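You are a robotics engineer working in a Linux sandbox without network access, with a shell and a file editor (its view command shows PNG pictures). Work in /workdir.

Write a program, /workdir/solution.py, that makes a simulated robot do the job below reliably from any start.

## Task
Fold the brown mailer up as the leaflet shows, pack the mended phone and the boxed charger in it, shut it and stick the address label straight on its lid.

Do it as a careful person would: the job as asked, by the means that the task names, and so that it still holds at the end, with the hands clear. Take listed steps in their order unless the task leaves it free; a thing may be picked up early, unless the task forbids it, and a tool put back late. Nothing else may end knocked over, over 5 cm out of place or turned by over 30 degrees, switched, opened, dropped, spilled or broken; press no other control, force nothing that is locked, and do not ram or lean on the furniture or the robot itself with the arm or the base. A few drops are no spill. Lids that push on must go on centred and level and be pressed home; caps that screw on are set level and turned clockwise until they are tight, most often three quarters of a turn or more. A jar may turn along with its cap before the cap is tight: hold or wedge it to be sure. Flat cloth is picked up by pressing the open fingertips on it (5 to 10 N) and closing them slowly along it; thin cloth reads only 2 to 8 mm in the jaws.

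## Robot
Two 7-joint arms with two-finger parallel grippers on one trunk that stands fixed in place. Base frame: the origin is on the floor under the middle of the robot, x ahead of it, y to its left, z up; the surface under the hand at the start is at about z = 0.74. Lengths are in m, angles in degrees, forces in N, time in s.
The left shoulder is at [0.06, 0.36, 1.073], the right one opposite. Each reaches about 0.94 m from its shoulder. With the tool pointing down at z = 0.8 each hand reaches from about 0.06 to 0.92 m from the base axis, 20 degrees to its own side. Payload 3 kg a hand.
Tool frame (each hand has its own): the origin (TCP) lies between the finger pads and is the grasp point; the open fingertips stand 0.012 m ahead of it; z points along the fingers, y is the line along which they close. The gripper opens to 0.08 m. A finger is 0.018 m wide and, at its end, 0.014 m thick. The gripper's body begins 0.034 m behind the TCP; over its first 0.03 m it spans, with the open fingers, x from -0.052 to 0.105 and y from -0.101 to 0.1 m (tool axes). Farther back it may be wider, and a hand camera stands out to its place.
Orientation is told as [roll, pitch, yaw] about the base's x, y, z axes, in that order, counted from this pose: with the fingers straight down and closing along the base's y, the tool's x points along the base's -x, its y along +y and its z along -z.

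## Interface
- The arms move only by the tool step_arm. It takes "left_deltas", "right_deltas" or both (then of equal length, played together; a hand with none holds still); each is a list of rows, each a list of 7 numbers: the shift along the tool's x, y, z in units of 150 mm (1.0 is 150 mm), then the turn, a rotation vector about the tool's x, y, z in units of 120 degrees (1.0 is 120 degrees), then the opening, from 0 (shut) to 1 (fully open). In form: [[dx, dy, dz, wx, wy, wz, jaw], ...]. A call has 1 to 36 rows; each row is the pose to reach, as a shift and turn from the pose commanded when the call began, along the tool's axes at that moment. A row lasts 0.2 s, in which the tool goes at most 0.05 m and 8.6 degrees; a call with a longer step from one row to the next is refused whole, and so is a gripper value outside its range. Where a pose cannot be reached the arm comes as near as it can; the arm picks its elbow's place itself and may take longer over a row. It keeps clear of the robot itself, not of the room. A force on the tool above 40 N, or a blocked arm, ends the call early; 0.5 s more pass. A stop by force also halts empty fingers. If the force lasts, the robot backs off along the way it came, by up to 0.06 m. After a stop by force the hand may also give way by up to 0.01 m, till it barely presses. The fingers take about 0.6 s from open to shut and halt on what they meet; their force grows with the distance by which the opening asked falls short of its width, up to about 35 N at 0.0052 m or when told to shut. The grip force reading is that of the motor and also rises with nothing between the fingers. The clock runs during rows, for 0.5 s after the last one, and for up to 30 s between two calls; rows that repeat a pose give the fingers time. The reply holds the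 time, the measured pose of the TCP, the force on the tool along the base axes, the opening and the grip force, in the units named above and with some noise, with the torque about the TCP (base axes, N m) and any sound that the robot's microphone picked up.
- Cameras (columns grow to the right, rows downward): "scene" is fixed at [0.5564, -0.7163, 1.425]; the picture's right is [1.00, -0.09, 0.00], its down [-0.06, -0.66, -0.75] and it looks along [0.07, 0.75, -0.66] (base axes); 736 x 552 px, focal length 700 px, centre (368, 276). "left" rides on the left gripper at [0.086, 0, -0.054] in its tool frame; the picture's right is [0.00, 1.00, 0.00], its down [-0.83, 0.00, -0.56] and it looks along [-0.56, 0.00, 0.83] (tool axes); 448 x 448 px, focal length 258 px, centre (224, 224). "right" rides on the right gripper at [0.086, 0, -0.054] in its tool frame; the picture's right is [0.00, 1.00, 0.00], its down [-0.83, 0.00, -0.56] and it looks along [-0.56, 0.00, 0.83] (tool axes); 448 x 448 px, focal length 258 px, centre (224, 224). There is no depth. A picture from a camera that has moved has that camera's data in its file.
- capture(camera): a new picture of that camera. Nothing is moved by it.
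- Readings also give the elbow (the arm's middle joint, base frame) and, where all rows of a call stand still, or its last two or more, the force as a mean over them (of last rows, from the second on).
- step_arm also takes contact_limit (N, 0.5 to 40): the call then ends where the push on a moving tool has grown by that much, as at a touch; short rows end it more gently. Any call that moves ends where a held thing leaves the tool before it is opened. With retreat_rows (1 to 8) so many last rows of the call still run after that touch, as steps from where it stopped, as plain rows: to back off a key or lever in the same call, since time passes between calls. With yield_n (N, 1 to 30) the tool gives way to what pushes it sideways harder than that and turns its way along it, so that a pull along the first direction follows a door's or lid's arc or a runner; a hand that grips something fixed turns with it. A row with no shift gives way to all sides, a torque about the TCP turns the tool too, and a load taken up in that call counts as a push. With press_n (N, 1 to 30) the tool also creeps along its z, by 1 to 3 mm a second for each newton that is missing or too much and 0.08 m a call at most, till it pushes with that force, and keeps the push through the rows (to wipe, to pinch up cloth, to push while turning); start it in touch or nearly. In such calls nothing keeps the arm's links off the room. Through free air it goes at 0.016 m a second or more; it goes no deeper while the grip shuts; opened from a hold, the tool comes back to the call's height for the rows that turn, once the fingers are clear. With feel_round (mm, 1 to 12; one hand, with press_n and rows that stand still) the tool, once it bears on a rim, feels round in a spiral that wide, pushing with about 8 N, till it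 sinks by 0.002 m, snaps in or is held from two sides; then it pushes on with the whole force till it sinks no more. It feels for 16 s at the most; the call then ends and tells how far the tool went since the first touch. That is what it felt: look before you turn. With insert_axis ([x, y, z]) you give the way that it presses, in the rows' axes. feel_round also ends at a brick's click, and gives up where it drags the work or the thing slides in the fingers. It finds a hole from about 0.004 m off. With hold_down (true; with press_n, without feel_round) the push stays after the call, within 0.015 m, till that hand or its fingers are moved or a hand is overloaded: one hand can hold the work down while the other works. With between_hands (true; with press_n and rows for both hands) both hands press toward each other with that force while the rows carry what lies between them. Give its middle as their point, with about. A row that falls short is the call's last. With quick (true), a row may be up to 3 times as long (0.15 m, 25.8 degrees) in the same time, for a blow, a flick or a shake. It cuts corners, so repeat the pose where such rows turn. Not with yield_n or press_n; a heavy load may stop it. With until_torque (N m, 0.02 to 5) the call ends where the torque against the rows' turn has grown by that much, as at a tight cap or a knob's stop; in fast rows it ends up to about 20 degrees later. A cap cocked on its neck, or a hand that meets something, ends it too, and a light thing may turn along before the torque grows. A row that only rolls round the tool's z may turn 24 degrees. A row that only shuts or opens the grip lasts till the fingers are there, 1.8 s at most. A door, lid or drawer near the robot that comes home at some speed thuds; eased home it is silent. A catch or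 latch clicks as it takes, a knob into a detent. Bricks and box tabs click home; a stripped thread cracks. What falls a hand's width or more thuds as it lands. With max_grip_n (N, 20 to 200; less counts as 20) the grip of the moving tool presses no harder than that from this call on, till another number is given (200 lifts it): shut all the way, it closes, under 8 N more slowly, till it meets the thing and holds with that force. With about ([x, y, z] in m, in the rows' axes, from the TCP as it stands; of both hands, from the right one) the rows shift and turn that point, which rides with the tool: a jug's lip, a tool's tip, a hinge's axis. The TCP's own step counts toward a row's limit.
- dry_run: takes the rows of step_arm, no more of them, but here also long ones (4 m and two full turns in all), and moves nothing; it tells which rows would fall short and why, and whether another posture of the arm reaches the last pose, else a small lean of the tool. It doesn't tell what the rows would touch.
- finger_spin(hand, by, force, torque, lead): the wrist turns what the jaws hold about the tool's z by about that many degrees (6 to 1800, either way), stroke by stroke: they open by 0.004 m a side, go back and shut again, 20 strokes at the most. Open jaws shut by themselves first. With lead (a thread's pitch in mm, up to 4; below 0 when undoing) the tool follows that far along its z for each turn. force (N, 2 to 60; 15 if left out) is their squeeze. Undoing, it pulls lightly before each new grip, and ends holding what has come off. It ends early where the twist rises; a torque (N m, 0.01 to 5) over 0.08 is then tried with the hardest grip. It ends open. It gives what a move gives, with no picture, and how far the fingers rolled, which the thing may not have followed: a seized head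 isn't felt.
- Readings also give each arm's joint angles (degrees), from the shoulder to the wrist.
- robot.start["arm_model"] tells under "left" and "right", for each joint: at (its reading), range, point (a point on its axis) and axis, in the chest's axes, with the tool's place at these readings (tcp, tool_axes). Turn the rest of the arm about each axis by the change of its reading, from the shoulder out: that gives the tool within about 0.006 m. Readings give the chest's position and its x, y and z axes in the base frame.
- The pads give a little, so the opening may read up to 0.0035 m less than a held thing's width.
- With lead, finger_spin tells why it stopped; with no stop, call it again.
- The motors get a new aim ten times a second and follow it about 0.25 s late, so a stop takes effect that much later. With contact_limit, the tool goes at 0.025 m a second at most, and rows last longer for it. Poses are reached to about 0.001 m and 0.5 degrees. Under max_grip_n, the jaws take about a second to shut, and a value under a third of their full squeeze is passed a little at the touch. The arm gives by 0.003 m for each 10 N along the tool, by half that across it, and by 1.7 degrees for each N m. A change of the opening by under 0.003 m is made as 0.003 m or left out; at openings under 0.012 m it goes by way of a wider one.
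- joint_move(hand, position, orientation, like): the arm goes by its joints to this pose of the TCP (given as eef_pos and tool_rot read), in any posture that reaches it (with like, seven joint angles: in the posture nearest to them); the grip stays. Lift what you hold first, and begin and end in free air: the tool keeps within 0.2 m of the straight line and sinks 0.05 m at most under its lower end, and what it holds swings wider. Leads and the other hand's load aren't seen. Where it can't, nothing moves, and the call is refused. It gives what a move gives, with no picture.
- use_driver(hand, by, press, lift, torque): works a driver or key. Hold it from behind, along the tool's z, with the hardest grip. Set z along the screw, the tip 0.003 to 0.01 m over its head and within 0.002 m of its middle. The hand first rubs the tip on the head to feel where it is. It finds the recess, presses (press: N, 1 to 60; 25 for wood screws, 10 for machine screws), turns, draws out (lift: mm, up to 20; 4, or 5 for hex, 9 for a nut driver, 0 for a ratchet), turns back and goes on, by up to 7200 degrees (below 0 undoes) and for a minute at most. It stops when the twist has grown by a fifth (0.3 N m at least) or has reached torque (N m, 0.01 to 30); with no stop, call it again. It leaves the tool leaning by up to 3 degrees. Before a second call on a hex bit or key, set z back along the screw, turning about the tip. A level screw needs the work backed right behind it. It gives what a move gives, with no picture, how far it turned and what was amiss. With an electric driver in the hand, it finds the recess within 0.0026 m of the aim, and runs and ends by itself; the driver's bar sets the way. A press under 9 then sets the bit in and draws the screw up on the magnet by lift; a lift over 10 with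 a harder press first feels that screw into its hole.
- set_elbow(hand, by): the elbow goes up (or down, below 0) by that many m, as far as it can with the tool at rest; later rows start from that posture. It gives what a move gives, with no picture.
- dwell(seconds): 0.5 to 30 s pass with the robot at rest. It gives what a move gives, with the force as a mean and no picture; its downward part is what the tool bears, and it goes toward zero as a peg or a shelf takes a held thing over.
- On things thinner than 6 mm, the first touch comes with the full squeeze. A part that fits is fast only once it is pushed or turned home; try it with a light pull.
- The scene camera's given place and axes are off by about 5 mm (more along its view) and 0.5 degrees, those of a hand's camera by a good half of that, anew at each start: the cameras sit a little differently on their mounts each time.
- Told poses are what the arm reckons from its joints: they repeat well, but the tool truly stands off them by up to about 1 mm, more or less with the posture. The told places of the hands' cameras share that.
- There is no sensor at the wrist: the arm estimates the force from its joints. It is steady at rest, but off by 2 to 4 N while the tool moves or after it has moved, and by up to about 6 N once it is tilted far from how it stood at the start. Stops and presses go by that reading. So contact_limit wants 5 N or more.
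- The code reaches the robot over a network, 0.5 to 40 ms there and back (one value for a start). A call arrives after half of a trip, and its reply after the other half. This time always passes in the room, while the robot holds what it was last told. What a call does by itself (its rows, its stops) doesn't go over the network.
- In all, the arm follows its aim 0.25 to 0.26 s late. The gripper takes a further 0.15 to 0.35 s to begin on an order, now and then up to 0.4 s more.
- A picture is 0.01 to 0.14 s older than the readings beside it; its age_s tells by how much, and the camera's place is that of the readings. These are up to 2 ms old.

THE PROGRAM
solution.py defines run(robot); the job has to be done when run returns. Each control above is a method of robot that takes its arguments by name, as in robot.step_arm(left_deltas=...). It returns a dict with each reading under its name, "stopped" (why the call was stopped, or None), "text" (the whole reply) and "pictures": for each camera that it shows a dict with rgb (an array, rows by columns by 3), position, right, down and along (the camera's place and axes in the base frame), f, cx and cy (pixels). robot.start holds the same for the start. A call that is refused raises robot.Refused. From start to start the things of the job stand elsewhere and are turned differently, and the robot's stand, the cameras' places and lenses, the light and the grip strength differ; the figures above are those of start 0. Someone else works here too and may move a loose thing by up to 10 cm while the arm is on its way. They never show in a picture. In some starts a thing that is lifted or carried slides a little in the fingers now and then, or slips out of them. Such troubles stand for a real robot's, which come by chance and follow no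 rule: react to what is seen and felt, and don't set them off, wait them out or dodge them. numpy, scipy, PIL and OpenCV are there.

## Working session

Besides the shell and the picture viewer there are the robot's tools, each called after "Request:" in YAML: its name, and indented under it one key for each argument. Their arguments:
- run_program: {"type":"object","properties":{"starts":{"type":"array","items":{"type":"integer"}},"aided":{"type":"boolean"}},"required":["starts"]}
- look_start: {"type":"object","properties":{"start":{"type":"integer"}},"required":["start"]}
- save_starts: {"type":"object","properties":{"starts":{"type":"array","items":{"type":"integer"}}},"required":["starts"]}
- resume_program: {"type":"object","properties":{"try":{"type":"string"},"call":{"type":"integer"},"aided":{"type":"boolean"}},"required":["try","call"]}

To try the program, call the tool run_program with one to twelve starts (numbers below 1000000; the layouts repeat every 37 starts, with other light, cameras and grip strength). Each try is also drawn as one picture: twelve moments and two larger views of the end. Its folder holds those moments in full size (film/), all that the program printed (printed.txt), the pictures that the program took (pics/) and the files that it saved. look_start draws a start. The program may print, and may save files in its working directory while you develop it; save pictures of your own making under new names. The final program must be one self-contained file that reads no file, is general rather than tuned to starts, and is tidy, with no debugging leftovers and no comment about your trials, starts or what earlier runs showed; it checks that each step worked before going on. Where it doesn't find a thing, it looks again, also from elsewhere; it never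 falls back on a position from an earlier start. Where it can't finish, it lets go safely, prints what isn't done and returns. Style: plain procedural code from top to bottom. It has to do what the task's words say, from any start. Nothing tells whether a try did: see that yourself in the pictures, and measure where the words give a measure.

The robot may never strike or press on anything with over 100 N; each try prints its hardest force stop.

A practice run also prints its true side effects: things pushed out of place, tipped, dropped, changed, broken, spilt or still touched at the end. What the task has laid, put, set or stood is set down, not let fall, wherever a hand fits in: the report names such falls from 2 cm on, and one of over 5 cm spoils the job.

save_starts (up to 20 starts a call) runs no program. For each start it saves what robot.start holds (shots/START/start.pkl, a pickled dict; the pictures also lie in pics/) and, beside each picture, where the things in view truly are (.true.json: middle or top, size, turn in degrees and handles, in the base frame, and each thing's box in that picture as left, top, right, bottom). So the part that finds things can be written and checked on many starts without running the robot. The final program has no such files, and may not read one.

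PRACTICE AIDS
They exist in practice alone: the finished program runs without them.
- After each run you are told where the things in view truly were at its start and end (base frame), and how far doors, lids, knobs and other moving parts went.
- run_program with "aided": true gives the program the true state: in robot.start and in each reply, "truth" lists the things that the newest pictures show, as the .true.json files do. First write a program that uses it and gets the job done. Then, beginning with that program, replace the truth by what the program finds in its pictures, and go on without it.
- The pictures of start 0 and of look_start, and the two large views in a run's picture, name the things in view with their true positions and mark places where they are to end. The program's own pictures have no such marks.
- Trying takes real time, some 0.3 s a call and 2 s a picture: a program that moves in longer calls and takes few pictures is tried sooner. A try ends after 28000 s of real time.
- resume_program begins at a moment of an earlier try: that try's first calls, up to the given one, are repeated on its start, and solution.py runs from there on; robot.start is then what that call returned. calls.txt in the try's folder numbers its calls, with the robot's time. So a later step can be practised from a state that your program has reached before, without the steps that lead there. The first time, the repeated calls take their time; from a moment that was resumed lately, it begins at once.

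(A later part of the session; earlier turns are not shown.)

```bash
cd /workdir && cat src/g_lid.py src/h_run.py
```

```text
# ---------------------------------------------------------------- the lid

def on_lid(angle, along, out=0, x=0):
    """Point that far along the lid from its crease and that far off its inner face. The angle is 0 upright, 90 shut."""
    return vec(x, 52.4 - along * sin(angle) - out * cos(angle), 59.5 + along * cos(angle) - out * sin(angle))


def grip_flap(side, holding):
    """Slide the fingers over a flap and shut them. holding(opening, back) is the hand's pose."""
    travel(side, holding(36, 35), 240)
    go(side, holding(36, 0), step=10)
    jaws(side, 0)
    check(gap(side) > 1, 'the flap is not in the fingers')


def roll_wing(side):
    def holding(angle, opening=0, back=0):
        return at(side, on_lid(bend['lid'], 63, 32 * sin(angle), 79.5 + 32 * cos(angle)), -angle, (25, -angle), opening=opening, back=back)
    start = bend.get(('wing', side), 0)
    grip_flap(side, lambda *fingers: holding(start, *fingers))
    go(side, *[holding(a) for a in np.linspace(start, 112, 15)], *[STAY] * 10)
    go(side, *[holding(a) for a in range(104, 59, -8)])
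    jaws(side, 24)
    go(side, holding(64, 24, 50))


def squeeze_wing(side):
    """Slide the open fingers over the wing's crease from the side and shut them on wing and lid."""
    def astride(x, opening):
        return at(side, on_lid(bend['lid'], 59, opening / 3 - .5, x), 0, (70, 0), opening=opening)
    travel(side, astride(130, 36), 240)
    go(side, astride(64, 36), astride(64, 24), STAY, STAY, astride(53, 22), *[astride(53, opening) for opening in (16, 11, 7, 5)], *[STAY] * 8, step=7)
    go(side, *[astride(53, opening) for opening in (12, 22, 32, 32)], astride(125, 32), step=10)


def fold_wing(side):
    """Fold a wing flat on the lid, so that it springs back to square."""
    pin_wall_top(-side)
    unsure.add(('wing', side))
    if bend.get(('wing', side), 0) < 50:
        roll_wing(side)
    squeeze_wing(side)
    verify({('wing', side): 95}, 10, 240)


def swing_lid(far, rest, *pin_place):
    """Take the lid by its tuck flap to (angle of the lid, lean of the flap), and let go of it where it will rest."""
    side, start = nearer_hand(), (bend['lid'], bend['lid'] + bend.get('tuck', 0))
    def holding(lid, lean, opening=0, back=0):
        return at(side, on_lid(lid, 99.7, x=25) + 26 * vec(0, -sin(lean), cos(lean)), 0, (lean, -90), opening=opening, back=back)
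    pin_wall_top(-side, *pin_place)
    grip_flap(side, lambda *fingers: holding(*start, *fingers))
    unsure.update(('lid', 'tuck'))
    go(side, *[holding(*angles) for angles in np.linspace(start, far, 22)], *[STAY] * 14)
    go(side, *[holding(*angles) for angles in np.linspace(far, rest, 8)])
    jaws(side, 36)
    go(side, holding(*rest, 36, 50))


def bend_lid_back():
    """Crease the tuck flap, and with that bend the lid back out of the way."""
    swing_lid((-106, 20), (-62, 10))
    verify({'lid': -62, 'tuck': 70}, 16, 240)


def stand_lid_up():
    swing_lid((18, 73), (4, 68), -44, 25)
    verify({'lid': 3, 'tuck': 66}, 14, 240)


def shut_lid():
    """Draw the lid forward, clamp the tuck flap under it, steer that behind the front wall and press the lid home."""
    def on_top(angle):
        return on_lid(angle, np.interp(angle, (0, 52), (84, 68)), -1.5, 40)
    def holding(angle, lean=0, opening=80):
        return at(RIGHT, on_top(angle), 0, (lean, -90), (0, -opening / 2), opening)
    def clamp(angle, tuck):
        span = on_top(angle) - on_lid(angle, 99.7 + 30 * cos(tuck) + 1.5 * sin(tuck), 30 * sin(tuck) - 1.5 * cos(tuck), 40)
        return holding(angle, np.degrees(np.arctan2(span[2], span[1])), np.linalg.norm(span))
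    pin(LEFT, at(LEFT, (92.5, 0, 61), 0, (40, 0), opening=60), 18)
    unsure.update(('lid', 'tuck'))
    start = min(bend['lid'], 52) - 7
    travel(RIGHT, holding(start), 240)
    go(RIGHT, *[holding(a) for a in np.linspace(start, 52, 16)])
    go(RIGHT, *[clamp(52, tuck) for tuck in range(55, 121, 5)], *[STAY] * 3)
    go(RIGHT, *[clamp(a, 120) for a in range(54, 65, 2)], *[holding(*p) for p in np.linspace((65, 28, 33), (70, 16, 34), 5)], STAY, STAY)
    go(RIGHT, *[holding(*p) for p in np.linspace((70, 16, 34), (73, 8, 80), 8)])
    go(RIGHT, *[holding(a, 8) for a in (75, 77, 80, 83, 86, 87, 88, 89, 90, 91)], *[STAY] * 25)
    go(RIGHT, raised(aim[RIGHT], 60), step=10)
    bend['tuck'] = 90
    verify({'lid': 90}, 4, 200)


# ---------------------------------------------------------------- the label

def holding_label(pose, y, z, tilt, opening=0):
    """The right hand's pose with its lower fingertip at a point of the middle line of a label that lies at that pose."""
    square = spin(pose[2]) @ turn((1, 0, 0), tilt) @ spin(-180) @ DOWN
    rotation = square @ turn((0, 1, 0), pinch.get('slant', 0))
    return placed((0, y, z), pose) - square @ pinch.get('shift', vec(0, 0, 0)) - rotation @ vec(0, opening / 2, 12), rotation, opening


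def label_on_feeder():
    middle = placed((0, 10, 75), places_of['label'])
    point_camera(RIGHT, middle + vec(0, -25, 210), middle, -90)
    return find([look(RIGHT)], LABEL, places_of['label'], (40, 40))


def take_label(pose):
    """Lift the label's free end with one finger, pinch it and peel the label off the feeder.

    The hand leans as far as the arm allows, which is less the nearer the feeder stands.
    """
    def fingertip(y, z, opening=0):
        return holding_label(pose, y, z, tilt, opening)
    pinch.clear()
    distance = np.linalg.norm(pose[:2] - (60, -360))
    clear = 10 + max(480 - distance, 0), 160
    for tilt in (np.interp(distance, (380, 440, 580), (30, 40, 47)), 30, 21):
        under = min(22, 13 * cos(tilt) / sin(tilt))
        wide = min(80, (under + 8) / sin(tilt))
        if cross(RIGHT, *fingertip(*clear, wide)[:2]):
            go(RIGHT, *[fingertip(y, z, wide) for y, z in ((-46, 115), (-46, 75 - under))], STAY, step=14, exact=False)
            if not fell_short():
                break
            go(RIGHT, fingertip(-46, 115, wide), fingertip(*clear, wide), exact=False)
    else:
        raise Trouble('the label is out of reach')
    pushed_back = (pose - places_of['label']) @ spin(pose[2])[:, 1]
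    y = -28 - np.clip(pushed_back - 7, 0, 8)
    go(RIGHT, fingertip(y, 75 - under, wide), fingertip(y, 76, wide), *[fingertip(-28, 76, opening) for opening in np.linspace(wide, 12, 12)], step=3)
    pinch.update(slant=0, shift=vec(0, 0, 0))
    jaws(RIGHT, 0)
    go(RIGHT, fingertip(-8, 125), holding_label(pose, 10, 155, tilt - 30), step=4)
    go(RIGHT, holding_label(pose, *clear, tilt - 30), step=15, exact=False)


def measure_pinch():
    """Show the label, which stands straight out of the fingers, to the left camera and note how it sits in them."""
    travel(RIGHT, at(RIGHT, (10, -15, 153), 90, (50, 0)), 200)
    view, (place, rotation) = look(LEFT), measured(RIGHT)
    def outlines(values):
        corners = block((-29, 29), [0], (-14, 62)) + (values[0], 0, values[1])
        return [[project(view, place + 12 * rotation[:, 2] + corners @ (rotation @ turn((0, 1, 0), values[2])).T)]]
    guesses = block((-8, 0, 8), (0, 8), (-12, 0, 12))
    values, found = max((fit([view], BRIGHT, outlines, guess, (5, 5, 8)) for guess in guesses), key=lambda result: result[1])
    check(found > .5, 'the label is not in the fingers')
    pinch.update(slant=-values[2], shift=vec(values[0], 0, values[1]))


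def lay_label():
    """Lay the label on the lid from its far end on, hold it there and draw the fingers out."""
    def holding(laid, opening=0, by=(0, 0, 0)):
        point = vec(0, 36 - laid - (62 - laid) * sin(55), 62 + (62 - laid) * cos(55)) + by
        return holding_label(vec(*world((22 + point[0], 0, 0))[:2], frame['pose'][2]), *point[1:], 55, opening)
    def pressing(back):
        return at(LEFT, (-22, 26, 72), 50, (38, 40), (9, 0), back=back)
    travel(RIGHT, holding(0, 0, (0, 2, 24)), 170)
    confirm(LEFT)
    go(RIGHT, holding(0, 0, (0, 2, 24)), holding(0, 0, (0, 2, 14)), step=8)
    go(RIGHT, holding(0, 0, (0, 1, 3)), holding(5), holding(38), step=2)
    travel(LEFT, pressing(60), 190)
    go(LEFT, pressing(0), STAY, step=12)
    touch_down(LEFT, 22, 6)
    hold_down(LEFT, 10)
    go(RIGHT, holding(38, 8, (0, -2, -1)), STAY, STAY)
    go(RIGHT, holding(38, 8, (0, -14, -2)), holding(38, 8, (0, -37, -2)), step=2)
    go(RIGHT, holding(38, 8, (60, -45, 80)))


def label_on_lid():
    """The label's place and turn in the mailer's frame, or None."""
    inspect(190)
    pose = find([look(hand) for hand in NAME], STUCK_LABEL, frame['pose'], (56, 56))
    return None if pose is None else vec(*local(placed((0, 0, 0), pose))[:2], wrap(pose[2] - frame['pose'][2], 180))


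def stick_label():
    if pinch and label_on_lid() is not None:
        return
    pose = label_on_feeder()
    if pose is not None:
        if not pinch:
            places_of['label'] = pose
        take_label(pose)
    elif not pinch:
        locate(LABEL)
        raise Trouble('the feeder has moved')
    measure_pinch()
    lay_label()
    check(label_on_lid() is not None, 'the label is not on the lid')


def press_label():
    overlook(LEFT)
    travel(RIGHT, at(RIGHT, (22, 28, 76), 0))
    for y in (28, 9, -10, -28):
        go(RIGHT, at(RIGHT, (22, y, 78), 0), at(RIGHT, (22, y, 70), 0), step=8)
        touch_down(RIGHT, 20, 6)
        go(RIGHT, *[STAY] * 5, press_n=10)
        go(RIGHT, raised(aim[RIGHT], 20), step=8)
        aim[RIGHT] = (*measured(RIGHT), 0)
    pose = label_on_lid()
    check(pose is not None and np.all(abs(pose - (22, 0, 0)) < (20, 10, 6)), 'the label does not lie straight on the lid')


# ---------------------------------------------------------------- the job

def withdraw():
    """Set down or let go of whatever the hands hold, and lift them gently off the work."""
    for hand in (RIGHT, LEFT):
        aim[hand] = (*measured(hand), aim[hand][2])
        try:
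            if aim[hand][2] == 0 and gap(hand) > 40:
                go(hand, raised(aim[hand], TABLE + 18 - aim[hand][0][2]), step=5, contact_limit=5)
            if aim[hand][2] < gap(hand) - 1 and not pinch:
                jaws(hand, min(80, gap(hand) + (7 if gap(hand) > 40 else 15)))
            go(hand, raised(aim[hand], 45), step=4, exact=False)
            rise(hand, 200)
        except Trouble as trouble:
            print(f'The {NAME[hand]} hand did not come clear: {trouble}')


def achieve(what, step, *arguments):
    """Do a step, and do it again from a fresh look if it goes wrong."""
    for attempt in range(6):
        try:
            if attempt and room:
                inspect(240)
            return step(*arguments)
        except Trouble as trouble:
            print(f'Could not {what}: {trouble}')
            withdraw()
    raise Trouble(what)


def run(the_robot):
    global robot
    robot = the_robot
    reading.update(robot.start)
    for hand in NAME:
        aim[hand] = (*measured(hand), min(80, gap(hand)))
    steps = [('find the things', survey),
             ('make room', clear_the_way, 10),
             ('fold the first back ear', fold_first_ear),
             ('slide the mailer to its place', slide_mailer),
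             ('fold the second back ear', fold_second_ear),
             ('lift the front wall', kink_front_wall),
             ('fold the front wall', fold_front_wall),
             ('fold the right front ear', fold_front_ear, RIGHT),
             ('fold the left front ear', fold_front_ear, LEFT),
             ('raise the back wall', raise_back_wall)]
    for side in (RIGHT, LEFT):
        steps += [(f'fold the {NAME[side]} inner wall', fold_inner_wall, side),
                  (f'raise the {NAME[side]} outer wall', raise_outer_wall, side),
                  (f'lock the {NAME[side]} side', lock_side, side)]
    steps += [('fold the left wing', fold_wing, LEFT),
              ('fold the right wing', fold_wing, RIGHT),
              ('crease the tuck flap', bend_lid_back),
              ('pack the charger', pack, CHARGER, -90, 3, 66),
              ('pack the phone', pack, PHONE, 0, 22, 56),
              ('stand the lid up', stand_lid_up),
              ('shut the lid', shut_lid),
              ('stick the label on', stick_label),
              ('press the label down', press_label)]
    for index, step in enumerate(steps):
        try:
            achieve(*step)
        except Trouble:
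            print('Not done:', ', '.join(what for what, *_ in steps[index:]))
            return
    print('The mailer is folded, packed, shut and labelled.')
```

```bash
cd /workdir && cat src/e_look.py src/d_find.py
```

```text
# ---------------------------------------------------------------- looking

def point_camera(hand, eye, target, bearing, height=160):
    """Bring a hand's camera to the eye, with the target above the open fingers; bearing: of the camera from the hand."""
    along = (target - eye) / np.linalg.norm(target - eye)
    right = np.cross(along, vec(cos(bearing), sin(bearing), 0))
    right /= np.linalg.norm(right)
    rotation = np.column_stack([np.cross(right, along), right, along]) @ turn((0, 1, 0), 20)
    travel(hand, (eye - rotation @ vec(86, 0, -54), rotation, aim[hand][2] if pinch else 80), height)


def overlook(hand, ahead=0, out=0):
    point_camera(hand, vec(590 + ahead, -(385 + out) * hand, 1190), vec(590 + ahead, -(305 + out) * hand, TABLE), -90 * hand, 240)


def overview(*shift):
    for hand in innermost_first():
        overlook(hand, *shift)
    return [look(hand) for hand in NAME]


def locate(*things):
    """Search the whole table for things, and give the views that were taken."""
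    views = overview(-50, 110)
    for shift in ((0, 0), (110, -50), (60, 60)):
        views += overview(*shift)
        found = {thing['name']: find(views, thing, *BENCH) for thing in things}
        places_of.update({name: pose for name, pose in found.items() if pose is not None})
        things = [thing for thing in things if found[thing['name']] is None]
        if not things:
            return views
    raise Trouble(f'the {things[0]["name"]} is nowhere to be seen')


def watch(hand, height=160, eye=(-90, 215, 340), target=(-15, 95, 20), bearing=-122):
    """Turn a hand's camera on the mailer from the hand's own side."""
    middle, side = world((0, 30, 0)), vec(1, -hand, 1)
    point_camera(hand, middle + side * eye, middle + side * target, hand * bearing, height)


def inspect(height=160):
    """Take both hands off the mailer and measure it."""
    for hand in NAME:
        rise(hand, height)
    for hand in innermost_first():
        watch(hand, height)
    if not measure_mailer([look(hand) for hand in NAME]):
        check(measure_mailer(overview()), 'the mailer is not seen')
        for hand in NAME:
            watch(hand)
        measure_mailer([look(hand) for hand in NAME])


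def verify(expected, within=15, height=160):
    """Check that panels have come to rest at about these angles."""
    bend.update(expected)
    unsure.update(expected)
    inspect(height)
    for panel, angle in expected.items():
        check(abs(bend[panel] - angle) < within, f'{panel} rests at {bend[panel]:.0f} degrees')


def confirm(hand):
    """Check with a watching hand that the mailer still lies where it did."""
    before = frame['pose']
    check(measure_mailer([look(hand)]), 'the mailer is not seen')
    moved = abs(frame['pose'] - before)
    check(np.all(moved < (8, 8, 5)), 'the mailer has moved')
    if moved.max() < 3:
        set_frame((before + frame['pose']) / 2)


def survey():
    """Find all things, calibrate the cameras on the flat mailer, and choose where to fold it."""
    mount.update({hand: np.zeros(6) for hand in NAME})
    views = overview()
    set_frame(search_mailer(views, (600, 0), (260, 360), np.arange(0, 360, 10)))
    set_frame(fit_mailer(views, frame['pose'], {})[1])
    for hand in NAME:
        watch(hand, eye=(-110, 130, 320), target=(0, 90, 0), bearing=-175)
        views.append(look(hand))
        watch(hand)
        views.append(look(hand))
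    check(calibrate(views), 'the flat mailer is not seen')
    wide = locate(PHONE, CHARGER, LABEL)
    map_table(views[2:] + wide, find(wide, MAT, *BENCH))
    room['goal'] = plan_work_pose()


# ---------------------------------------------------------------- the phone and the charger

def upright_grip(pose):
    return spin(grip_bearing(pose[2]) - 180) @ DOWN


def reaching_lean(pose):
    """The turn of the left hand, mostly about the line of its jaws, that brings a far thing within reach."""
    x, y, _ = (vec(*pose[:2], 0) - (60, 360, 0)) @ upright_grip(pose)
    distance = np.hypot(x, y)
    return turn(vec(-y, 10 * x, 0) * distance / (10 * x * x + y * y), max(distance - 775, 0) / 3.6)


def holding_thing(thing, pose, rotation, lift=0, opening=0):
    """The left hand's pose with its fingertips a little way down the sides of a thing."""
    return placed((0, 0, thing['size'][2] - thing['bite'] + lift), pose) - 12 * rotation[:, 2], rotation, opening


def check_hold(thing):
    check(abs(gap(LEFT) - thing['size'][0]) < 4, f'the {thing["name"]} is not in the fingers')


def take(thing):
    """Look at a thing from close by, and lift it across its width with the left hand. Tells how that hand leans."""
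    name, opening = thing['name'], thing['size'][0] + 15
    for _ in range(4):
        expected = places_of[name]
        lean = reaching_lean(expected)
        travel(LEFT, holding_thing(thing, expected, upright_grip(expected) @ lean, 70, 80), 200)
        pose = find([look(LEFT)], thing, expected, (40, 40))
        if pose is None:
            locate(thing)
            continue
        places_of[name] = pose
        swing = wrap(pose[2] - expected[2], 180)
        if np.linalg.norm(pose[:2] - expected[:2]) < 12 and abs(swing) < 10:
            break
    else:
        raise Trouble(f'the {name} is not where it seemed to be')
    grip = holding_thing(thing, pose, spin(swing) @ aim[LEFT][1], 0, opening)
    go(LEFT, raised(grip, 45), raised(grip, 22), STAY, STAY, step=20)
    check(not go(LEFT, grip, step=2, contact_limit=10), f'a finger met something beside the {name}')
    jaws(LEFT, 0)
    check_hold(thing)
    go(LEFT, raised(aim[LEFT], 30), step=15)
    check_hold(thing)
    places_of[name] = vec(*pose[:2], expected[2])
    return lean


def lower(thing, drop):
    """Lower the held thing by about that much till it rests. Tells how much sooner it did."""
    check_hold(thing)
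    floor = aim[LEFT][0][2] - drop
    if not go(LEFT, raised(aim[LEFT], 14 - drop), step=4, contact_limit=10):
        touch_down(LEFT, 22, 5)
    check_hold(thing)
    return aim[LEFT][0][2] - floor


def release(opening):
    jaws(LEFT, opening)
    go(LEFT, raised(aim[LEFT], 100), step=15)


def park(thing, lean):
    """Set the held thing down out of the mailer's way."""
    to = plan_parking(thing)
    place, rotation, _ = holding_thing(thing, to, upright_grip(to) @ lean, 30)
    middle = (aim[LEFT][0] + place) / 2
    go(LEFT, (middle, None, 0), (middle, rotation, 0), (place, rotation, 0), STAY, step=20)
    places_of[thing['name']] = to
    lower(thing, 30)
    release(thing['size'][0] + 12)


def clear_the_way(margin=-3):
    """Park the things that lie within a margin of the room that the mailer needs."""
    things = [thing for thing in (PHONE, CHARGER) if in_the_way(thing, margin)]
    if things:
        overlook(RIGHT)
        for thing in things:
            park(thing, take(thing))
        locate(PHONE, CHARGER)
        inspect()


def lies_in_box(thing, camera, floor):
    travel(LEFT, at(LEFT, (0, 0, 190), camera, opening=80), 200)
    pose = find([look(LEFT)], {**thing, 'floor': floor, 'least': thing['least'] * .7}, frame['pose'], (32, 32))
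    return pose is not None and np.all(abs(local(body(thing, pose))[:, :2]) < (82, 51))


def pack(thing, camera, floor, opening):
    """Carry a thing low over the table to the box and set it down on what lies that high in it."""
    name = thing['name']
    def holding(x, y, z):
        return at(LEFT, (x, y, z + thing['size'][2] - thing['bite']), camera)
    def note_place(x, y=0):
        places_of[name] = vec(*world((-x, y, 0))[:2], frame['pose'][2] + 90 + camera)
    overlook(RIGHT)
    if np.linalg.norm(places_of[name][:2] - frame['pose'][:2]) > 60 or not lies_in_box(thing, camera, floor):
        lean = take(thing)
        if lean[2, 2] < cos(2):
            park(thing, lean)
            take(thing)
        lane, clear = 175 + 40 * abs(frame['axes'][:, 0] @ aim[LEFT][1][:, 1]), -8 - 37 * cos(camera)
        beside = holding(lane, clear, 30)
        past_lid = world(np.minimum(local(aim[LEFT][0]), (-lane, 230, 99)))
        go(LEFT, (past_lid, None, 0), (beside[0], None, 0), beside, step=25)
        note_place(lane, clear)
        check_hold(thing)
        confirm(RIGHT)
        note_place(0)
        way = [holding(lane, clear, 74), holding(0, clear, 74), holding(0, 0, 74)]
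        go(LEFT, *way, STAY, step=25)
        if lower(thing, 74 - floor) > 25:
            go(LEFT, *way[::-1], beside, step=25)
            note_place(lane, clear)
            raise Trouble(f'the {name} does not go into the box')
        release(opening)
        check(lies_in_box(thing, camera, floor), f'the {name} does not lie in the box')
    inspect(240)


# ---------------------------------------------------------------- finding things

PHONE = dict(name='phone', size=(49, 116, 17), bite=8, colour=GREEN, least=.2,
             marks=[(border(42, 106, 17), GREEN, 1), (border(84, 150), GREEN, -.5), (border(84, 150), BLUE, -1)])
CHARGER = dict(name='charger', size=(52, 74, 19), bite=7, colour=BLUE, least=.52,
               marks=[(patch((-21, 21), (20, 33), 19), BLUE, 1), (patch((-21, 21), (-32, 10), 19), BLUE, .7),
                      (border(44, 66, 19), BRIGHT, .4), (border(80, 102), BLUE, -1), (border(80, 102), BRIGHT, -.3)])
LABEL = dict(name='label', size=(58, 76, 0), colour=BRIGHT, least=.72,
             marks=[(border(52, 70), BRIGHT, 1), (patch((-50, 50), (46, 96), 0, 20), DARK, .5),
                    (block((-50, -36, 36, 50), (2, 15, 30), [0]), DARK, .5)], floor=75)
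STUCK_LABEL = dict(name='label', size=(58, 76, 0), colour=BRIGHT, least=.55, floor=62,
                   marks=[(border(52, 70), BRIGHT, 1), (border(68, 86), BROWN, 1), (border(52, 70), BROWN, -1)])
MAT = dict(name='mat', least=.1, marks=[(border(158, 278, 12, 25), BLUE, 1), (border(194, 314, 0, 25), BLUE, -1)])
BENCH = (600, 0), (290, 540)


def body(thing, pose):
    width, length, height = thing['size']
    return placed(block((-width / 2, width / 2), (-length / 2, length / 2), vec(0, height) + thing.get('floor', 0)), pose)


def find(views, thing, around, span):
    """Pose of a thing that lies within a span of a place, or None."""
    marks = [(points + (0, 0, thing.get('floor', 0)), colour, weight) for points, colour, weight in thing['marks']]
    pose, score = search(views, marks, around, span, 8, np.arange(0, 360, 15))
    if score < thing['least']:
        return None
    if 'size' not in thing:
        return pose
    return fit(views, thing['colour'], lambda values: [[project(view, body(thing, values))] for view in views],
               pose, (4, 4, 4), (4, 3, 3))[0]


def search_mailer(views, around, span, yaws):
    rng = np.random.default_rng(0)
    corners = [solid[rng.integers(len(solid), size=(int(np.ptp(solid, axis=0).sum() / 14), 3))] for solid in mailer_solids(bend)]
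    points = np.concatenate(corners).mean(1)
    return search(views, [(points, BROWN, 1)], around, span, 16, yaws)[0]


def calibrate(views):
    """Find the flat mailer and, from the several views of it, how the cameras sit on their mounts."""
    def outlines(values):
        solids = [placed(solid, values) for solid in mailer_solids(bend)]
        return [[project(view, solid, values[3:9] if view['hand'] == LEFT else values[9:]) for solid in solids] for view in views]
    values, found = fit(views, BROWN, outlines, np.r_[frame['pose'], np.zeros(12)], [30, 30, 10] + [3, 3, 3, .35, .35, .35] * 2)
    if found > .7:
        set_frame(values[:3])
        mount.update({LEFT: values[3:9], RIGHT: values[9:]})
    return found > .7


def fit_mailer(views, pose, angles):
    """The share of the mailer's rim that the views show, its pose and the angles of its panels."""
    loose = [panel for panel in angles if panel not in locked]
    def outlines(values):
        solids = [placed(solid, values) for solid in mailer_solids({**angles, **dict(zip(loose, values[3:]))})]
        return [[project(view, solid) for solid in solids] for view in views]
    values, found = fit(views, BROWN, outlines, [*pose, *map(angles.get, loose)], [10, 10, 5] + [5] * len(loose))
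    return found, values[:3], {**angles, **dict(zip(loose, values[3:]))}


def search_bend(views, pose, angles, panel):
    def solids(angle):
        return [placed(solid, pose) for solid in mailer_solids({**angles, panel: angle})]
    lowest = -110 if panel == 'lid' else -45 if panel[0] == 'front ear' else 0
    return best_cover(views, BROWN, solids, np.arange(lowest, 131, 5), angles.get(panel, 0))


def measure_mailer(views):
    """Bring the mailer's frame and angles up to date. Tells whether the views showed it well."""
    def starting_from(pose, angles):
        if unsure:
            pose = fit_mailer(views, pose, angles)[1]
            for panel in filter(unsure.__contains__, PANELS):
                angles = {**angles, panel: search_bend(views, pose, angles, panel)}
        return fit_mailer(views, pose, angles)
    pose = frame['pose']
    results = [starting_from(pose, bend)]
    if results[0][0] < .7:
        results.append(starting_from(search_mailer(views, pose, (128, 128), pose[2] + np.arange(-50, 51, 10)), bend))
        if 'back wall' in bend and 'back wall' not in locked:
            results += [starting_from(pose, {**bend, 'base': tipped, 'back wall': tipped}) for tipped in (20, 30, 40, 50)]
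    found, pose, angles = max(results, key=lambda result: result[0])
    if found > .55:
        set_frame(pose)
        bend.update(angles)
        unsure.clear()
    return found > .55


# ---------------------------------------------------------------- room on the table

CELL, CORNER = 4, vec(200, -640)
GRID = np.dstack(np.meshgrid(CORNER[0] + CELL * np.arange(210), CORNER[1] + CELL * np.arange(320), [TABLE], indexing='ij'))


def shade(solids):
    """The cells of the table under some convex solids."""
    mask = np.zeros(GRID.shape[:2], np.uint8)
    for solid in solids:
        cv2.fillConvexPoly(mask, cv2.convexHull(np.int32((solid[:, 1::-1] - CORNER[::-1]) / CELL * 16)), 1, shift=4)
    return mask


def distance_from(mask):
    """For each cell, how far it lies outside of the masked ones."""
    return CELL * (cv2.distanceTransform(1 - mask, cv2.DIST_L2, 5) - cv2.distanceTransform(mask, cv2.DIST_L2, 5))


def crowding(distances, points, places, yaw, margin):
    """For each place of a thing, how badly its points intrude on the margin round obstacles."""
    spots = np.asarray(places, float)[:, None, :2] + placed(points, (0, 0, yaw))[:, :2]
    return (np.maximum(margin - sample(distances, (spots - CORNER)[..., ::-1] / CELL, -99), 0) ** 2).sum(1)


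def map_table(views, mat):
    """Note the table's front edge, and the cells taken by the mat, the feeder and the stands at the back."""
    feeder = placed(block((-62, 62), (-18, 106), (0, 75)), places_of['label'])
    low = [] if mat is None else [placed(block((-85, 85), (-145, 145), (0, 14)), mat)]
    known = [feeder, *low, *[body(thing, places_of[thing['name']]) for thing in (PHONE, CHARGER, LABEL)]]
    known += [placed(solid, frame['pose']) for solid in mailer_solids(bend)]
    lines = seen = rim = 0
    for view in views:
        pixels = project(view, GRID)
        unclear = view['hidden'] | cv2.dilate(cover(view, [project(view, solid) for solid in known]), np.ones((13, 13), np.uint8))
        clear = sample(unclear, pixels, 1) == 0
        sharp = abs(cv2.GaussianBlur(view['logs'], (0, 0), 1) - cv2.GaussianBlur(view['logs'], (0, 0), 2.5)).max(2)
        lines += clear * cv2.dilate(np.uint8(sample(sharp, pixels) > .03), np.ones((3, 3), np.uint8))
        seen += clear
        brown = sample(tint(view, BROWN), pixels)
        rim += (clear * np.clip(2 * brown - np.roll(brown, 3, 0) - np.roll(brown, -3, 0), -.2, .2)).sum(1)
    edge = rim[:100].argmax()
    lines[:edge + 80] = 0
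    _, labels, stats, _ = cv2.connectedComponentsWithStats(np.uint8(lines > seen / 2))
    stands = np.uint8((labels > 0) & (stats[:, 2:4].max(1) > 10)[labels])
    room.update(edge=GRID[edge, 0, 0] - 6, tall=np.maximum.accumulate(stands) | shade([feeder]), low=shade(low))


def rims(*rectangles):
    """Points on the rims of rectangles (left, right, front, back)."""
    return np.concatenate([border(x1 - x0, y1 - y0, 0, 20) + ((x0 + x1) / 2, (y0 + y1) / 2, 0) for x0, x1, y0, y1 in rectangles])


# what the flat mailer and the hands sweep while it is folded: near the table, and below the feeder's top
LOW_SWEEP = [(-242, 242, -56, 56), (-140, 140, -145, -56), (-172, 172, 56, 107), (-128, 128, 107, 190), (-75, 75, 190, 252)]
HIGH_SWEEP = [(-264, 264, -160, 120), (264, 344, -20, 20), (-344, -264, -75, -35), (-215, 215, 120, 205)]
PIVOT = vec(0, 45, 0)


def plan_work_pose():
    """Where the mailer, with its front to the robot, has room to be folded and is within easy reach."""
    floor, tall = distance_from(room['low'] | room['tall']), distance_from(room['tall'])
    places, options = block(np.arange(490, 700, 5), np.arange(-160, 161, 5)), []
    for yaw in range(-106, -73, 4):
        support = places[:, 0] + placed([(30, -138, 0)], (0, 0, yaw))[0, 0] - room['edge']
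        costs = (crowding(floor, rims(*LOW_SWEEP), places, yaw, 20) + crowding(tall, rims(*HIGH_SWEEP), places, yaw, 20)
                 + 30 * np.minimum(support, 0) ** 2 + (yaw + 90) ** 2 + (places[:, 0] - 490) / 2 + (places[:, 1] + 20) ** 2 / 100)
        options.append((costs.min(), *places[costs.argmin()], yaw))
    return vec(*min(options)[1:])


def first_ear_sweep(side, camera):
    """Where the hands come down to fold a back ear: near the table, and below the feeder's top."""
    reach = sorted((73 + 110 * sin(camera), 73 - 55 * sin(camera)))
    return [rims(*rectangles) * (side, 1, 1) for rectangles in (
        [(130, 175, 60, 86), (-245, -120, -48, 48)],
        [(-50, 260, 40, 106), (30, 180, *reach), (-245, -160, -22, 22), (-170, -90, -104, 104)])]


def overreach(hand, places):
    """How far places lie outside of the ring that a hand reaches with ease."""
    return np.maximum(abs(np.hypot(places[..., 0] - 60, places[..., 1] + 360 * hand) - 550) - 200, 0)


def plan_first_ear():
    """The hand, the back ear and the bearing of the hand's camera that suit the mailer as it lies."""
    floor, tall = distance_from(room['low'] | room['tall']), distance_from(room['tall'])
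    place, yaw, options = [frame['pose']], frame['pose'][2], []
    for hand, side, camera in itertools.product(NAME, NAME, (-90, 90)):
        low, high = first_ear_sweep(side, camera)
        ear, pinned, wrist = world((side * 150, 73, 0)), world((-side * 128, 0, 0)), world((-side * 177, 0, 0))
        cost = crowding(floor, low, place, yaw, 8)[0] + crowding(tall, high, place, yaw, 12)[0]
        cost += 30 * sum(min(point[0] - room['edge'] - margin, 0) ** 2 for point, margin in ((ear, 5), (pinned, 33 * abs(sin(yaw - 90)))))
        cost += max(150 - hand * (pinned[1] - ear[1]), 0) ** 2 / 50 + abs(outward(hand, yaw + camera) + 30)
        cost += overreach(hand, ear) ** 2 + overreach(-hand, wrist) ** 2
        options.append((cost + 10 * (hand == LEFT), hand, side, camera))
    return min(options)[1:]


def slide_poses(start, goal):
    """Poses of the mailer on its way: first shifted, then turned about its middle."""
    begin, end, swing = placed(PIVOT, start), placed(PIVOT, goal), wrap(goal[2] - start[2])
    middle = end - vec(min(abs(swing) / 4, 15), 0, 0)
    way = [(begin + share * (middle - begin), start[2]) for share in np.linspace(0, 1, 5)]
    way += [(middle, start[2] + share * swing) for share in np.linspace(0, 1, 2 + int(abs(swing) / 10))[1:]] + [(end, start[2] + swing)]
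    return [vec(*(pivot - spin(yaw) @ PIVOT)[:2], yaw) for pivot, yaw in way]


def grip_bearing(yaw):
    """Bearing of the left hand's camera when it holds a thing across its width."""
    return wrap(yaw - 45, 180) + 135


def needed_cells():
    """The cells that must be clear of loose things for the mailer to be brought to its place and folded."""
    solids = [placed(solid, pose) for pose in slide_poses(frame['pose'], room['goal']) for solid in mailer_solids({})]
    solids += [placed(rims(rectangle), room['goal']) for rectangle in LOW_SWEEP]
    return shade(solids + [placed(block(plan_first_ear()[1] * vec(130, 175), (60, 86), [0]), frame['pose'])])


def from_finished_box():
    return distance_from(shade([placed(block((-110, 110), (-55, 170), [0]), room['goal'])]))


HAND = rims((-52, 104, -20, 20), (-28, 28, -100, 100))
FINGERS = rims((-9, 9, -48, 48))


def in_the_way(thing, margin):
    """Whether a thing lies where the mailer is moved or folded, or too near the finished box to be taken."""
    (width, length, _), pose = thing['size'], places_of[thing['name']]
    return (crowding(distance_from(needed_cells()), border(width, length), [pose], pose[2], margin)
            + crowding(from_finished_box(), HAND, [pose], grip_bearing(pose[2]), margin - 10))[0] > 0


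def plan_parking(thing):
    """A pose of the thing that is out of the way and where the left hand can take it again."""
    (width, length, _), pose = thing['size'], places_of[thing['name']]
    other = PHONE if thing is CHARGER else CHARGER
    neighbour = places_of[other['name']]
    taken = np.maximum.accumulate(room['low'], 1) | room['tall'] | shade([body(other, neighbour), placed(FINGERS * 1.1, neighbour + (0, 0, 90))])
    around, beside = distance_from(needed_cells()), distance_from(taken)
    above = np.minimum(distance_from(room['tall']), from_finished_box())
    outline, places, options = border(length, width, 0, 20), block(np.arange(330, 900, 6), np.arange(0, 460, 6)), []
    for bearing in range(50, 225, 10):
        swing = bearing - grip_bearing(pose[2])
        front = places[:, 0] + placed(outline, (0, 0, bearing))[:, 0].min() - room['edge']
        costs = (crowding(around, outline, places, bearing, 14) + 10 * crowding(around, outline, places, bearing, 4)
                 + 20 * crowding(beside, np.r_[outline, FINGERS], places, bearing, 6)
                 + crowding(above, HAND, places, bearing, 2) + 20 * np.minimum(front - 10, 0) ** 2 + overreach(LEFT, places) ** 2
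                 + np.linalg.norm(places - pose[:2], axis=1) / 20 + abs(swing) / 20 - np.minimum(places[:, 1], 300) / 8)
        options.append((costs.min(), *places[costs.argmin()], pose[2] + swing))
    return vec(*min(options)[1:])
```

```bash
cd /workdir && cat src/f_fold.py
```

```text
# ---------------------------------------------------------------- folding the tray

def pin(hand, pose, newtons=22, pull=0):
    """Press the fingertips on the mailer and keep them there."""
    travel(hand, raised(pose, 6))
    touch_down(hand, 14, 8)
    hold_down(hand, newtons, pull)
    bend.pop('base', None)
    confirm(-hand)


def pin_side(hand, side, x=128, lean=15):
    pin(hand, at(side, (x, 0, 3), 0, (lean, 0), (9, 0), 72))


def pin_wall_top(side, y=-30, lean=20):
    pin(side, at(side, (88, y, 62), -90, (lean, -90), (9, 46.5), 80), 22)


def feel_table(hand, pusher, out):
    """Bring a fingertip down just short of the table, and tell that height."""
    travel(hand, pusher(out, 8))
    floor = 8.6 - touch_down(hand, 14)
    check(abs(floor) < 3.5, 'something lies beside the mailer')
    go(hand, pusher(out, floor + 3))
    return floor


def kink(hand, pusher, length, floor, bite=3):
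    """Break the crease of a flat panel by the friction of a fingertip on its free edge.

    pusher(out, z) is the hand's pose with the fingertip that far out from the crease and at that height.
    """
    go(hand, pusher(length + 8, floor + 3), step=12)
    go(hand, pusher(length + 6, floor), step=2)
    go(hand, pusher(length - bite, floor), step=1.5)
    go(hand, *[pusher((length - bite) * cos(a), floor + (length - bite) * sin(a)) for a in range(6, 61, 6)])
    go(hand, pusher(length + 12, length * .8), pusher(length + 12, floor + 14), step=15)


def stand_up(hand, panel, pusher, length, run_up=9):
    floor = feel_table(hand, pusher, length + run_up)
    unsure.add(panel)
    if bend.get(panel, 0) < 18:
        kink(hand, pusher, length, floor)
    go(hand, pusher(length + 8, floor + 4),
       *[pusher(length * cos(a) + 1.5 * sin(a), floor + max(4, length * sin(a) - 14)) for a in range(18, 91, 6)], step=15)


def fold_back_ear(hand, side, camera=-90):
    """Fold a back ear flat, so that it springs back to upright."""
    def pusher(out, z):
        return at(side, (87.5 + out, 73, z), camera, finger=(0, -13 * sin(camera)))
    pin_side(-hand, -side)
    stand_up(hand, ('back ear', side), pusher, 47.5)
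    go(hand, *[pusher(37 * cos(a), 3 + 37 * sin(a)) for a in range(110, 151, 10)], pusher(-45.5, 14), pusher(-47.5, 6))
    go(hand, pusher(-37, 30), pusher(-12, 60), pusher(12, 70))
    verify({('back ear', side): 88}, 14)


def fold_first_ear():
    clear_the_way()
    hand, room['handle'], camera = plan_first_ear()
    fold_back_ear(hand, room['handle'], camera)


def fold_second_ear():
    fold_back_ear(-room['handle'], -room['handle'])


def slide_mailer():
    """Drag the mailer by its upright ear to where it is to be folded."""
    for _ in range(4):
        start = frame['pose']
        if np.linalg.norm(start[:2] - room['goal'][:2]) < 5 and abs(wrap(start[2] - room['goal'][2])) < 2.5:
            return
        clear_the_way()
        poses = [pose for pose in slide_poses(start, room['goal']) if abs(pose[2] - start[2]) < 115]
        hand = LEFT if np.mean([placed((room['handle'] * 87.5, 76, 0), pose)[1] for pose in poses]) > 0 else RIGHT
        camera = min((-90, 90), key=lambda camera: abs(outward(hand, (start[2] + poses[-1][2]) / 2 + camera) + 15))
        overlook(-hand)
        travel(hand, at(room['handle'], (87.5, 76, 16), camera, opening=40))
        jaws(hand, 0)
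        check(gap(hand) > 1, 'the ear is not in the fingers')
        way = []
        for pose in poses:
            set_frame(pose)
            way.append(at(room['handle'], (87.5, 76, 18), camera))
        go(hand, *way, raised(way[-1], -2), step=20, swing=6)
        let_go(hand, 30)
        inspect()
    raise Trouble('the mailer does not slide to its place')


def before_front_wall(out, z):
    return at(RIGHT, (30, -51.5 - out, z), 0, finger=(0, -13))


def kink_front_wall():
    pin(LEFT, at(LEFT, (38, 55, 3), 0, (22, 0), (9, 0), 80), 22, 10)
    unsure.add('front wall')
    kink(RIGHT, before_front_wall, 58, feel_table(RIGHT, before_front_wall, 67), bite=6)
    verify({'front wall': 35}, 20)


def fold_front_wall():
    """Press the front wall over as far as it goes, so that it springs back to upright."""
    def on_wall(angle, radius, drop=0):
        return before_front_wall(radius * cos(angle) + 1.5 * sin(angle), 1.5 + radius * sin(angle) - 1.5 * cos(angle) - drop)
    if bend['front wall'] > 89:
        return
    pin(LEFT, at(LEFT, (44, 120, 3), 0, (22, 0), (9, 0), 80), 18, 10)
    unsure.update(('front wall', ('front ear', LEFT), ('front ear', RIGHT)))
    travel(RIGHT, on_wall(18, 70, 12))
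    go(RIGHT, *[on_wall(a, 56, 10) for a in range(25, 91, 5)], *[on_wall(a, 53, (a - 95) / 15) for a in range(95, 141, 5)])
    level = aim[RIGHT][0][2]
    go(RIGHT, *[raised(on_wall(a, 53), level - on_wall(a, 53)[0][2]) for a in np.linspace(140, 160, 14)], *[STAY] * 20,
       press_n=25, hold_down=True)
    go(RIGHT, *[on_wall(a, 50) for a in range(140, 59, -10)])
    bend.update({('front ear', side): -38 for side in NAME})
    verify({'front wall': 94}, 14)


def fold_front_ear(side):
    """Sweep a front ear round and squeeze it against the front wall, while the other hand grips that wall."""
    def finger_at(x, y, opening=80, z=27):
        return at(side, (x, y, z), 0, finger=(0, -opening / 2 - 6.5), opening=opening)
    def around(angle):
        return finger_at(87.5 + 35 * cos(angle), -56 + 35 * sin(angle), np.interp(angle, (-40, 20), (10, 56)), np.interp(angle, (-45, 20), (21, 27)))
    travel(-side, at(-side, (58, -55, 38), 0, (12, -30), opening=50))
    jaws(-side, 0)
    check(gap(-side) > 1, 'the front wall is not in the fingers')
    hold_down(-side, 20)
    bend['front wall'] = 84
    confirm(side)
    unsure.add(('front ear', side))
    travel(side, around(-85))
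    go(side, *[around(a) for a in range(-75, 116, 10)], *[finger_at(73, -24, opening) for opening in (48, 40, 30, 30)])
    go(side, *[finger_at(x, opening - 52.5, opening) for x, opening in ((68, 26), (63, 21), (59, 16), (57, 12), (56, 8), *[(56, 6)] * 4)])
    go(side, *[finger_at(56, opening - 56, opening) for opening in (14, 24, 36, 50, 60, 60)], raised(finger_at(56, 4, 60), 60))
    let_go(-side)
    verify({('front ear', side): 96}, 18)


def on_back_ear(side, angle, above=0):
    """A hand's pose with its inner fingertip on the slanted edge of a back ear, the back wall at that angle."""
    point = vec(87.5, 51.5, 1.5 + above) + turn((1, 0, 0), angle) @ vec(0, 45.6, 37)
    return at(side, point, -90, (np.interp(angle, (0, 90), (12, 28)), -90), (9, 46.5), 80)


def bear_on_back_ear(side, angle):
    travel(side, on_back_ear(side, angle, 14))
    touch_down(side, 28, 5)


def swing_back_wall(side, start, end, newtons):
    """Lead the back wall round by the friction of the fingertip that bears on its ear."""
    above = aim[side][0][2] - on_back_ear(side, start)[0][2]
    go(side, *[on_back_ear(side, a, above) for a in np.linspace(start, end, 16)], press_n=newtons, hold_down=True, insert_axis=downward(side))


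def raise_back_wall():
    """Lift the back wall by one ear, till the other hand can bear on the other ear and bring the wall upright."""
    side, start = nearer_hand(), bend.get('back wall', 0)
    def holding(angle, opening=0):
        return at(side, vec(87.5, 51.5, 1.5) + turn((1, 0, 0), angle) @ vec(0, 35, 33), 90, (angle - 18, -90), opening=opening)
    pin_side(-side, -side, 140, 22)
    travel(side, holding(start, 40))
    jaws(side, 0)
    check(gap(side) > 1, 'the ear is not in the fingers')
    unsure.add('back wall')
    go(side, *[holding(a) for a in np.linspace(start, 54, 12)], *[STAY] * 15)
    bear_on_back_ear(-side, 54)
    hold_down(-side, 18)
    let_go(side, 24)
    watch(side)
    bend['back wall'] = 50
    check(measure_mailer([look(side)]), 'the mailer is not seen')
    swing_back_wall(-side, bend['back wall'], 97, 16)
    hold_down(-side, 18)
    reading.update(robot.dwell(seconds=10))
    swing_back_wall(-side, 95, 56, 8)
    go(-side, raised(aim[-side], 25), step=5)
    verify({'back wall': 50}, 10, 200)


def beside_box(side, x, z, lean=0):
    """Pose that pushes a side panel inward. The left hand leans forward, clear of the lid, which is upright by then."""
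    if side == RIGHT:
        return at(side, (x, 0, z), 0, (lean, 0), (-9, 0), 70)
    forward = np.interp(z, (8, 28), (11, 20))
    return at(side, (x, -41, z), 0, (np.hypot(lean, forward), np.degrees(np.arctan2(-forward, lean))), (-9, 13))


def pin_opposite(side):
    if side == RIGHT:
        pin_side(LEFT, LEFT)
    else:
        pin_wall_top(RIGHT)


def fold_inner_wall(side):
    """Fold an inner wall flat on its outer wall, so that it springs back to upright."""
    def pusher(out, z, lean=0):
        return beside_box(side, 155.6 + out, z, lean)
    pin_opposite(side)
    stand_up(side, ('inner wall', side), pusher, 56)
    go(side, *[pusher(42 * cos(a), 3 + 42 * sin(a), (a - 90) / 3.5) for a in range(100, 161, 10)], pusher(-35.6, 18, 21))
    go(side, raised(aim[side], -10), step=1, contact_limit=8)
    hold_down(side, 20)
    hold_down(side, 30)
    reading.update(robot.dwell(seconds=3))
    bend['wall top', side] = 10
    verify({('inner wall', side): 95}, 22)


def raise_outer_wall(side):
    def pusher(out, z):
        return beside_box(side, 91 + out, z)
    pin_opposite(side)
    stand_up(side, ('outer wall', side), pusher, 66, run_up=48)
    go(side, *[STAY] * 8)
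    go(side, pusher(59, 40), pusher(84, 40), step=10)
    verify({('outer wall', side): 50}, 20)


def ease_back_wall(by):
    """Let the back wall lean back, by drawing the hand that bears on its ear back that far."""
    goal = local(aim[LEFT][0])[1] + by
    for _ in range(4):
        short = goal - local(aim[LEFT][0])[1]
        if abs(short) > .7:
            go(LEFT, (aim[LEFT][0] + frame['axes'] @ vec(0, short, .8 * short), None, None), *[STAY] * 4,
               step=1, press_n=9, hold_down=True, insert_axis=downward(LEFT))


def roll_side(side, y=-12):
    """Stand the outer wall up with one finger and turn the inner wall down over the ears with the other."""
    def clamp(x, z, lean, opening):
        return at(side, (x + (side == RIGHT), y, z), -90, (lean, 0), (0, -opening / 2), opening)
    def on_inner(angle, height):
        crease = vec(np.interp(angle, (235, 270), (90, 84.5)), np.interp(angle, (235, 270), (66, 62)))
        span = vec(93, height) - crease - 35 * vec(cos(angle), sin(angle)) - 1.5 * vec(sin(angle), -cos(angle))
        return clamp(93, height, np.degrees(np.arctan2(-span[1], span[0])), np.hypot(*span))
    travel(side, clamp(162, 62, 35, 80))
    go(side, clamp(140, 28, 35, 80), clamp(120, 39, 35, 80), clamp(93, 51, 35, 80), step=8)
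    go(side, *[clamp(93, 51, 30, opening) for opening in (70, 60, 52, 52)], *[on_inner(*p) for p in np.linspace((185, 51), (230, 39), 10)])
    if side == RIGHT:
        hold_down(LEFT, 9)
        ease_back_wall(3.4)
    go(side, *[on_inner(*p) for p in np.linspace((230, 39), (268, 27), 9)], at(side, (88, y, 27), -90, opening=7), STAY)
    jaws(side, 11)
    go(side, raised(aim[side], -7))


def press_tab_home(side):
    """Squeeze the double wall and bear down on it till its tab clicks into the slot.

    The first side passes the back wall only within a few degrees, so that wall is shifted between the tries.
    """
    clicked = False
    for by in (1.5, -3, 1.5, 0):
        for opening, newtons in ((11, 12), (11, 20), (0, 10), (10, 20), (10, 30)):
            go(side, *[(None, None, opening)] * 8, press_n=newtons, hold_down=True)
            clicked = clicked or 'click' in reading['text']
            if clicked and opening == 10:
                return True
        go(side, *[(None, None, 12)] * 6, press_n=3)
        if side == RIGHT:
            ease_back_wall(by)
    return False


def square_front_wall():
    """Set the front wall just short of upright, where its ears let the side walls pass."""
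    pin_side(LEFT, LEFT)
    travel(RIGHT, at(RIGHT, (50, -53.7, 38), 0, (12, -10), opening=40))
    jaws(RIGHT, 0)
    let_go(RIGHT)
    bend['front wall'] = 88
    watch(RIGHT)


def roll_and_latch(side):
    if side == RIGHT:
        square_front_wall()
        bear_on_back_ear(LEFT, bend['back wall'])
        swing_back_wall(LEFT, bend['back wall'], 95, 15)
        hold_down(LEFT, 23)
        bend['back wall'] = 92
        confirm(RIGHT)
    else:
        pin_wall_top(RIGHT)
    unsure.update({'back wall', ('outer wall', side), ('wall top', side), ('inner wall', side)} - locked)
    roll_side(side)
    clicked = press_tab_home(side)
    let_go(side, 30)
    check(clicked, 'the tab did not click')


def lock_side(side):
    if bend['outer wall', side] < 82:
        roll_and_latch(side)
    fixed = {'front wall': 89, 'back wall': 89, **{(panel, side): 90 for panel in ('front ear', 'back ear', 'outer wall', 'wall top', 'inner wall')}}
    bend.update(fixed, lid=bend.get('lid', 0))
    locked.update(fixed)
    unsure.clear()
    inspect()
```

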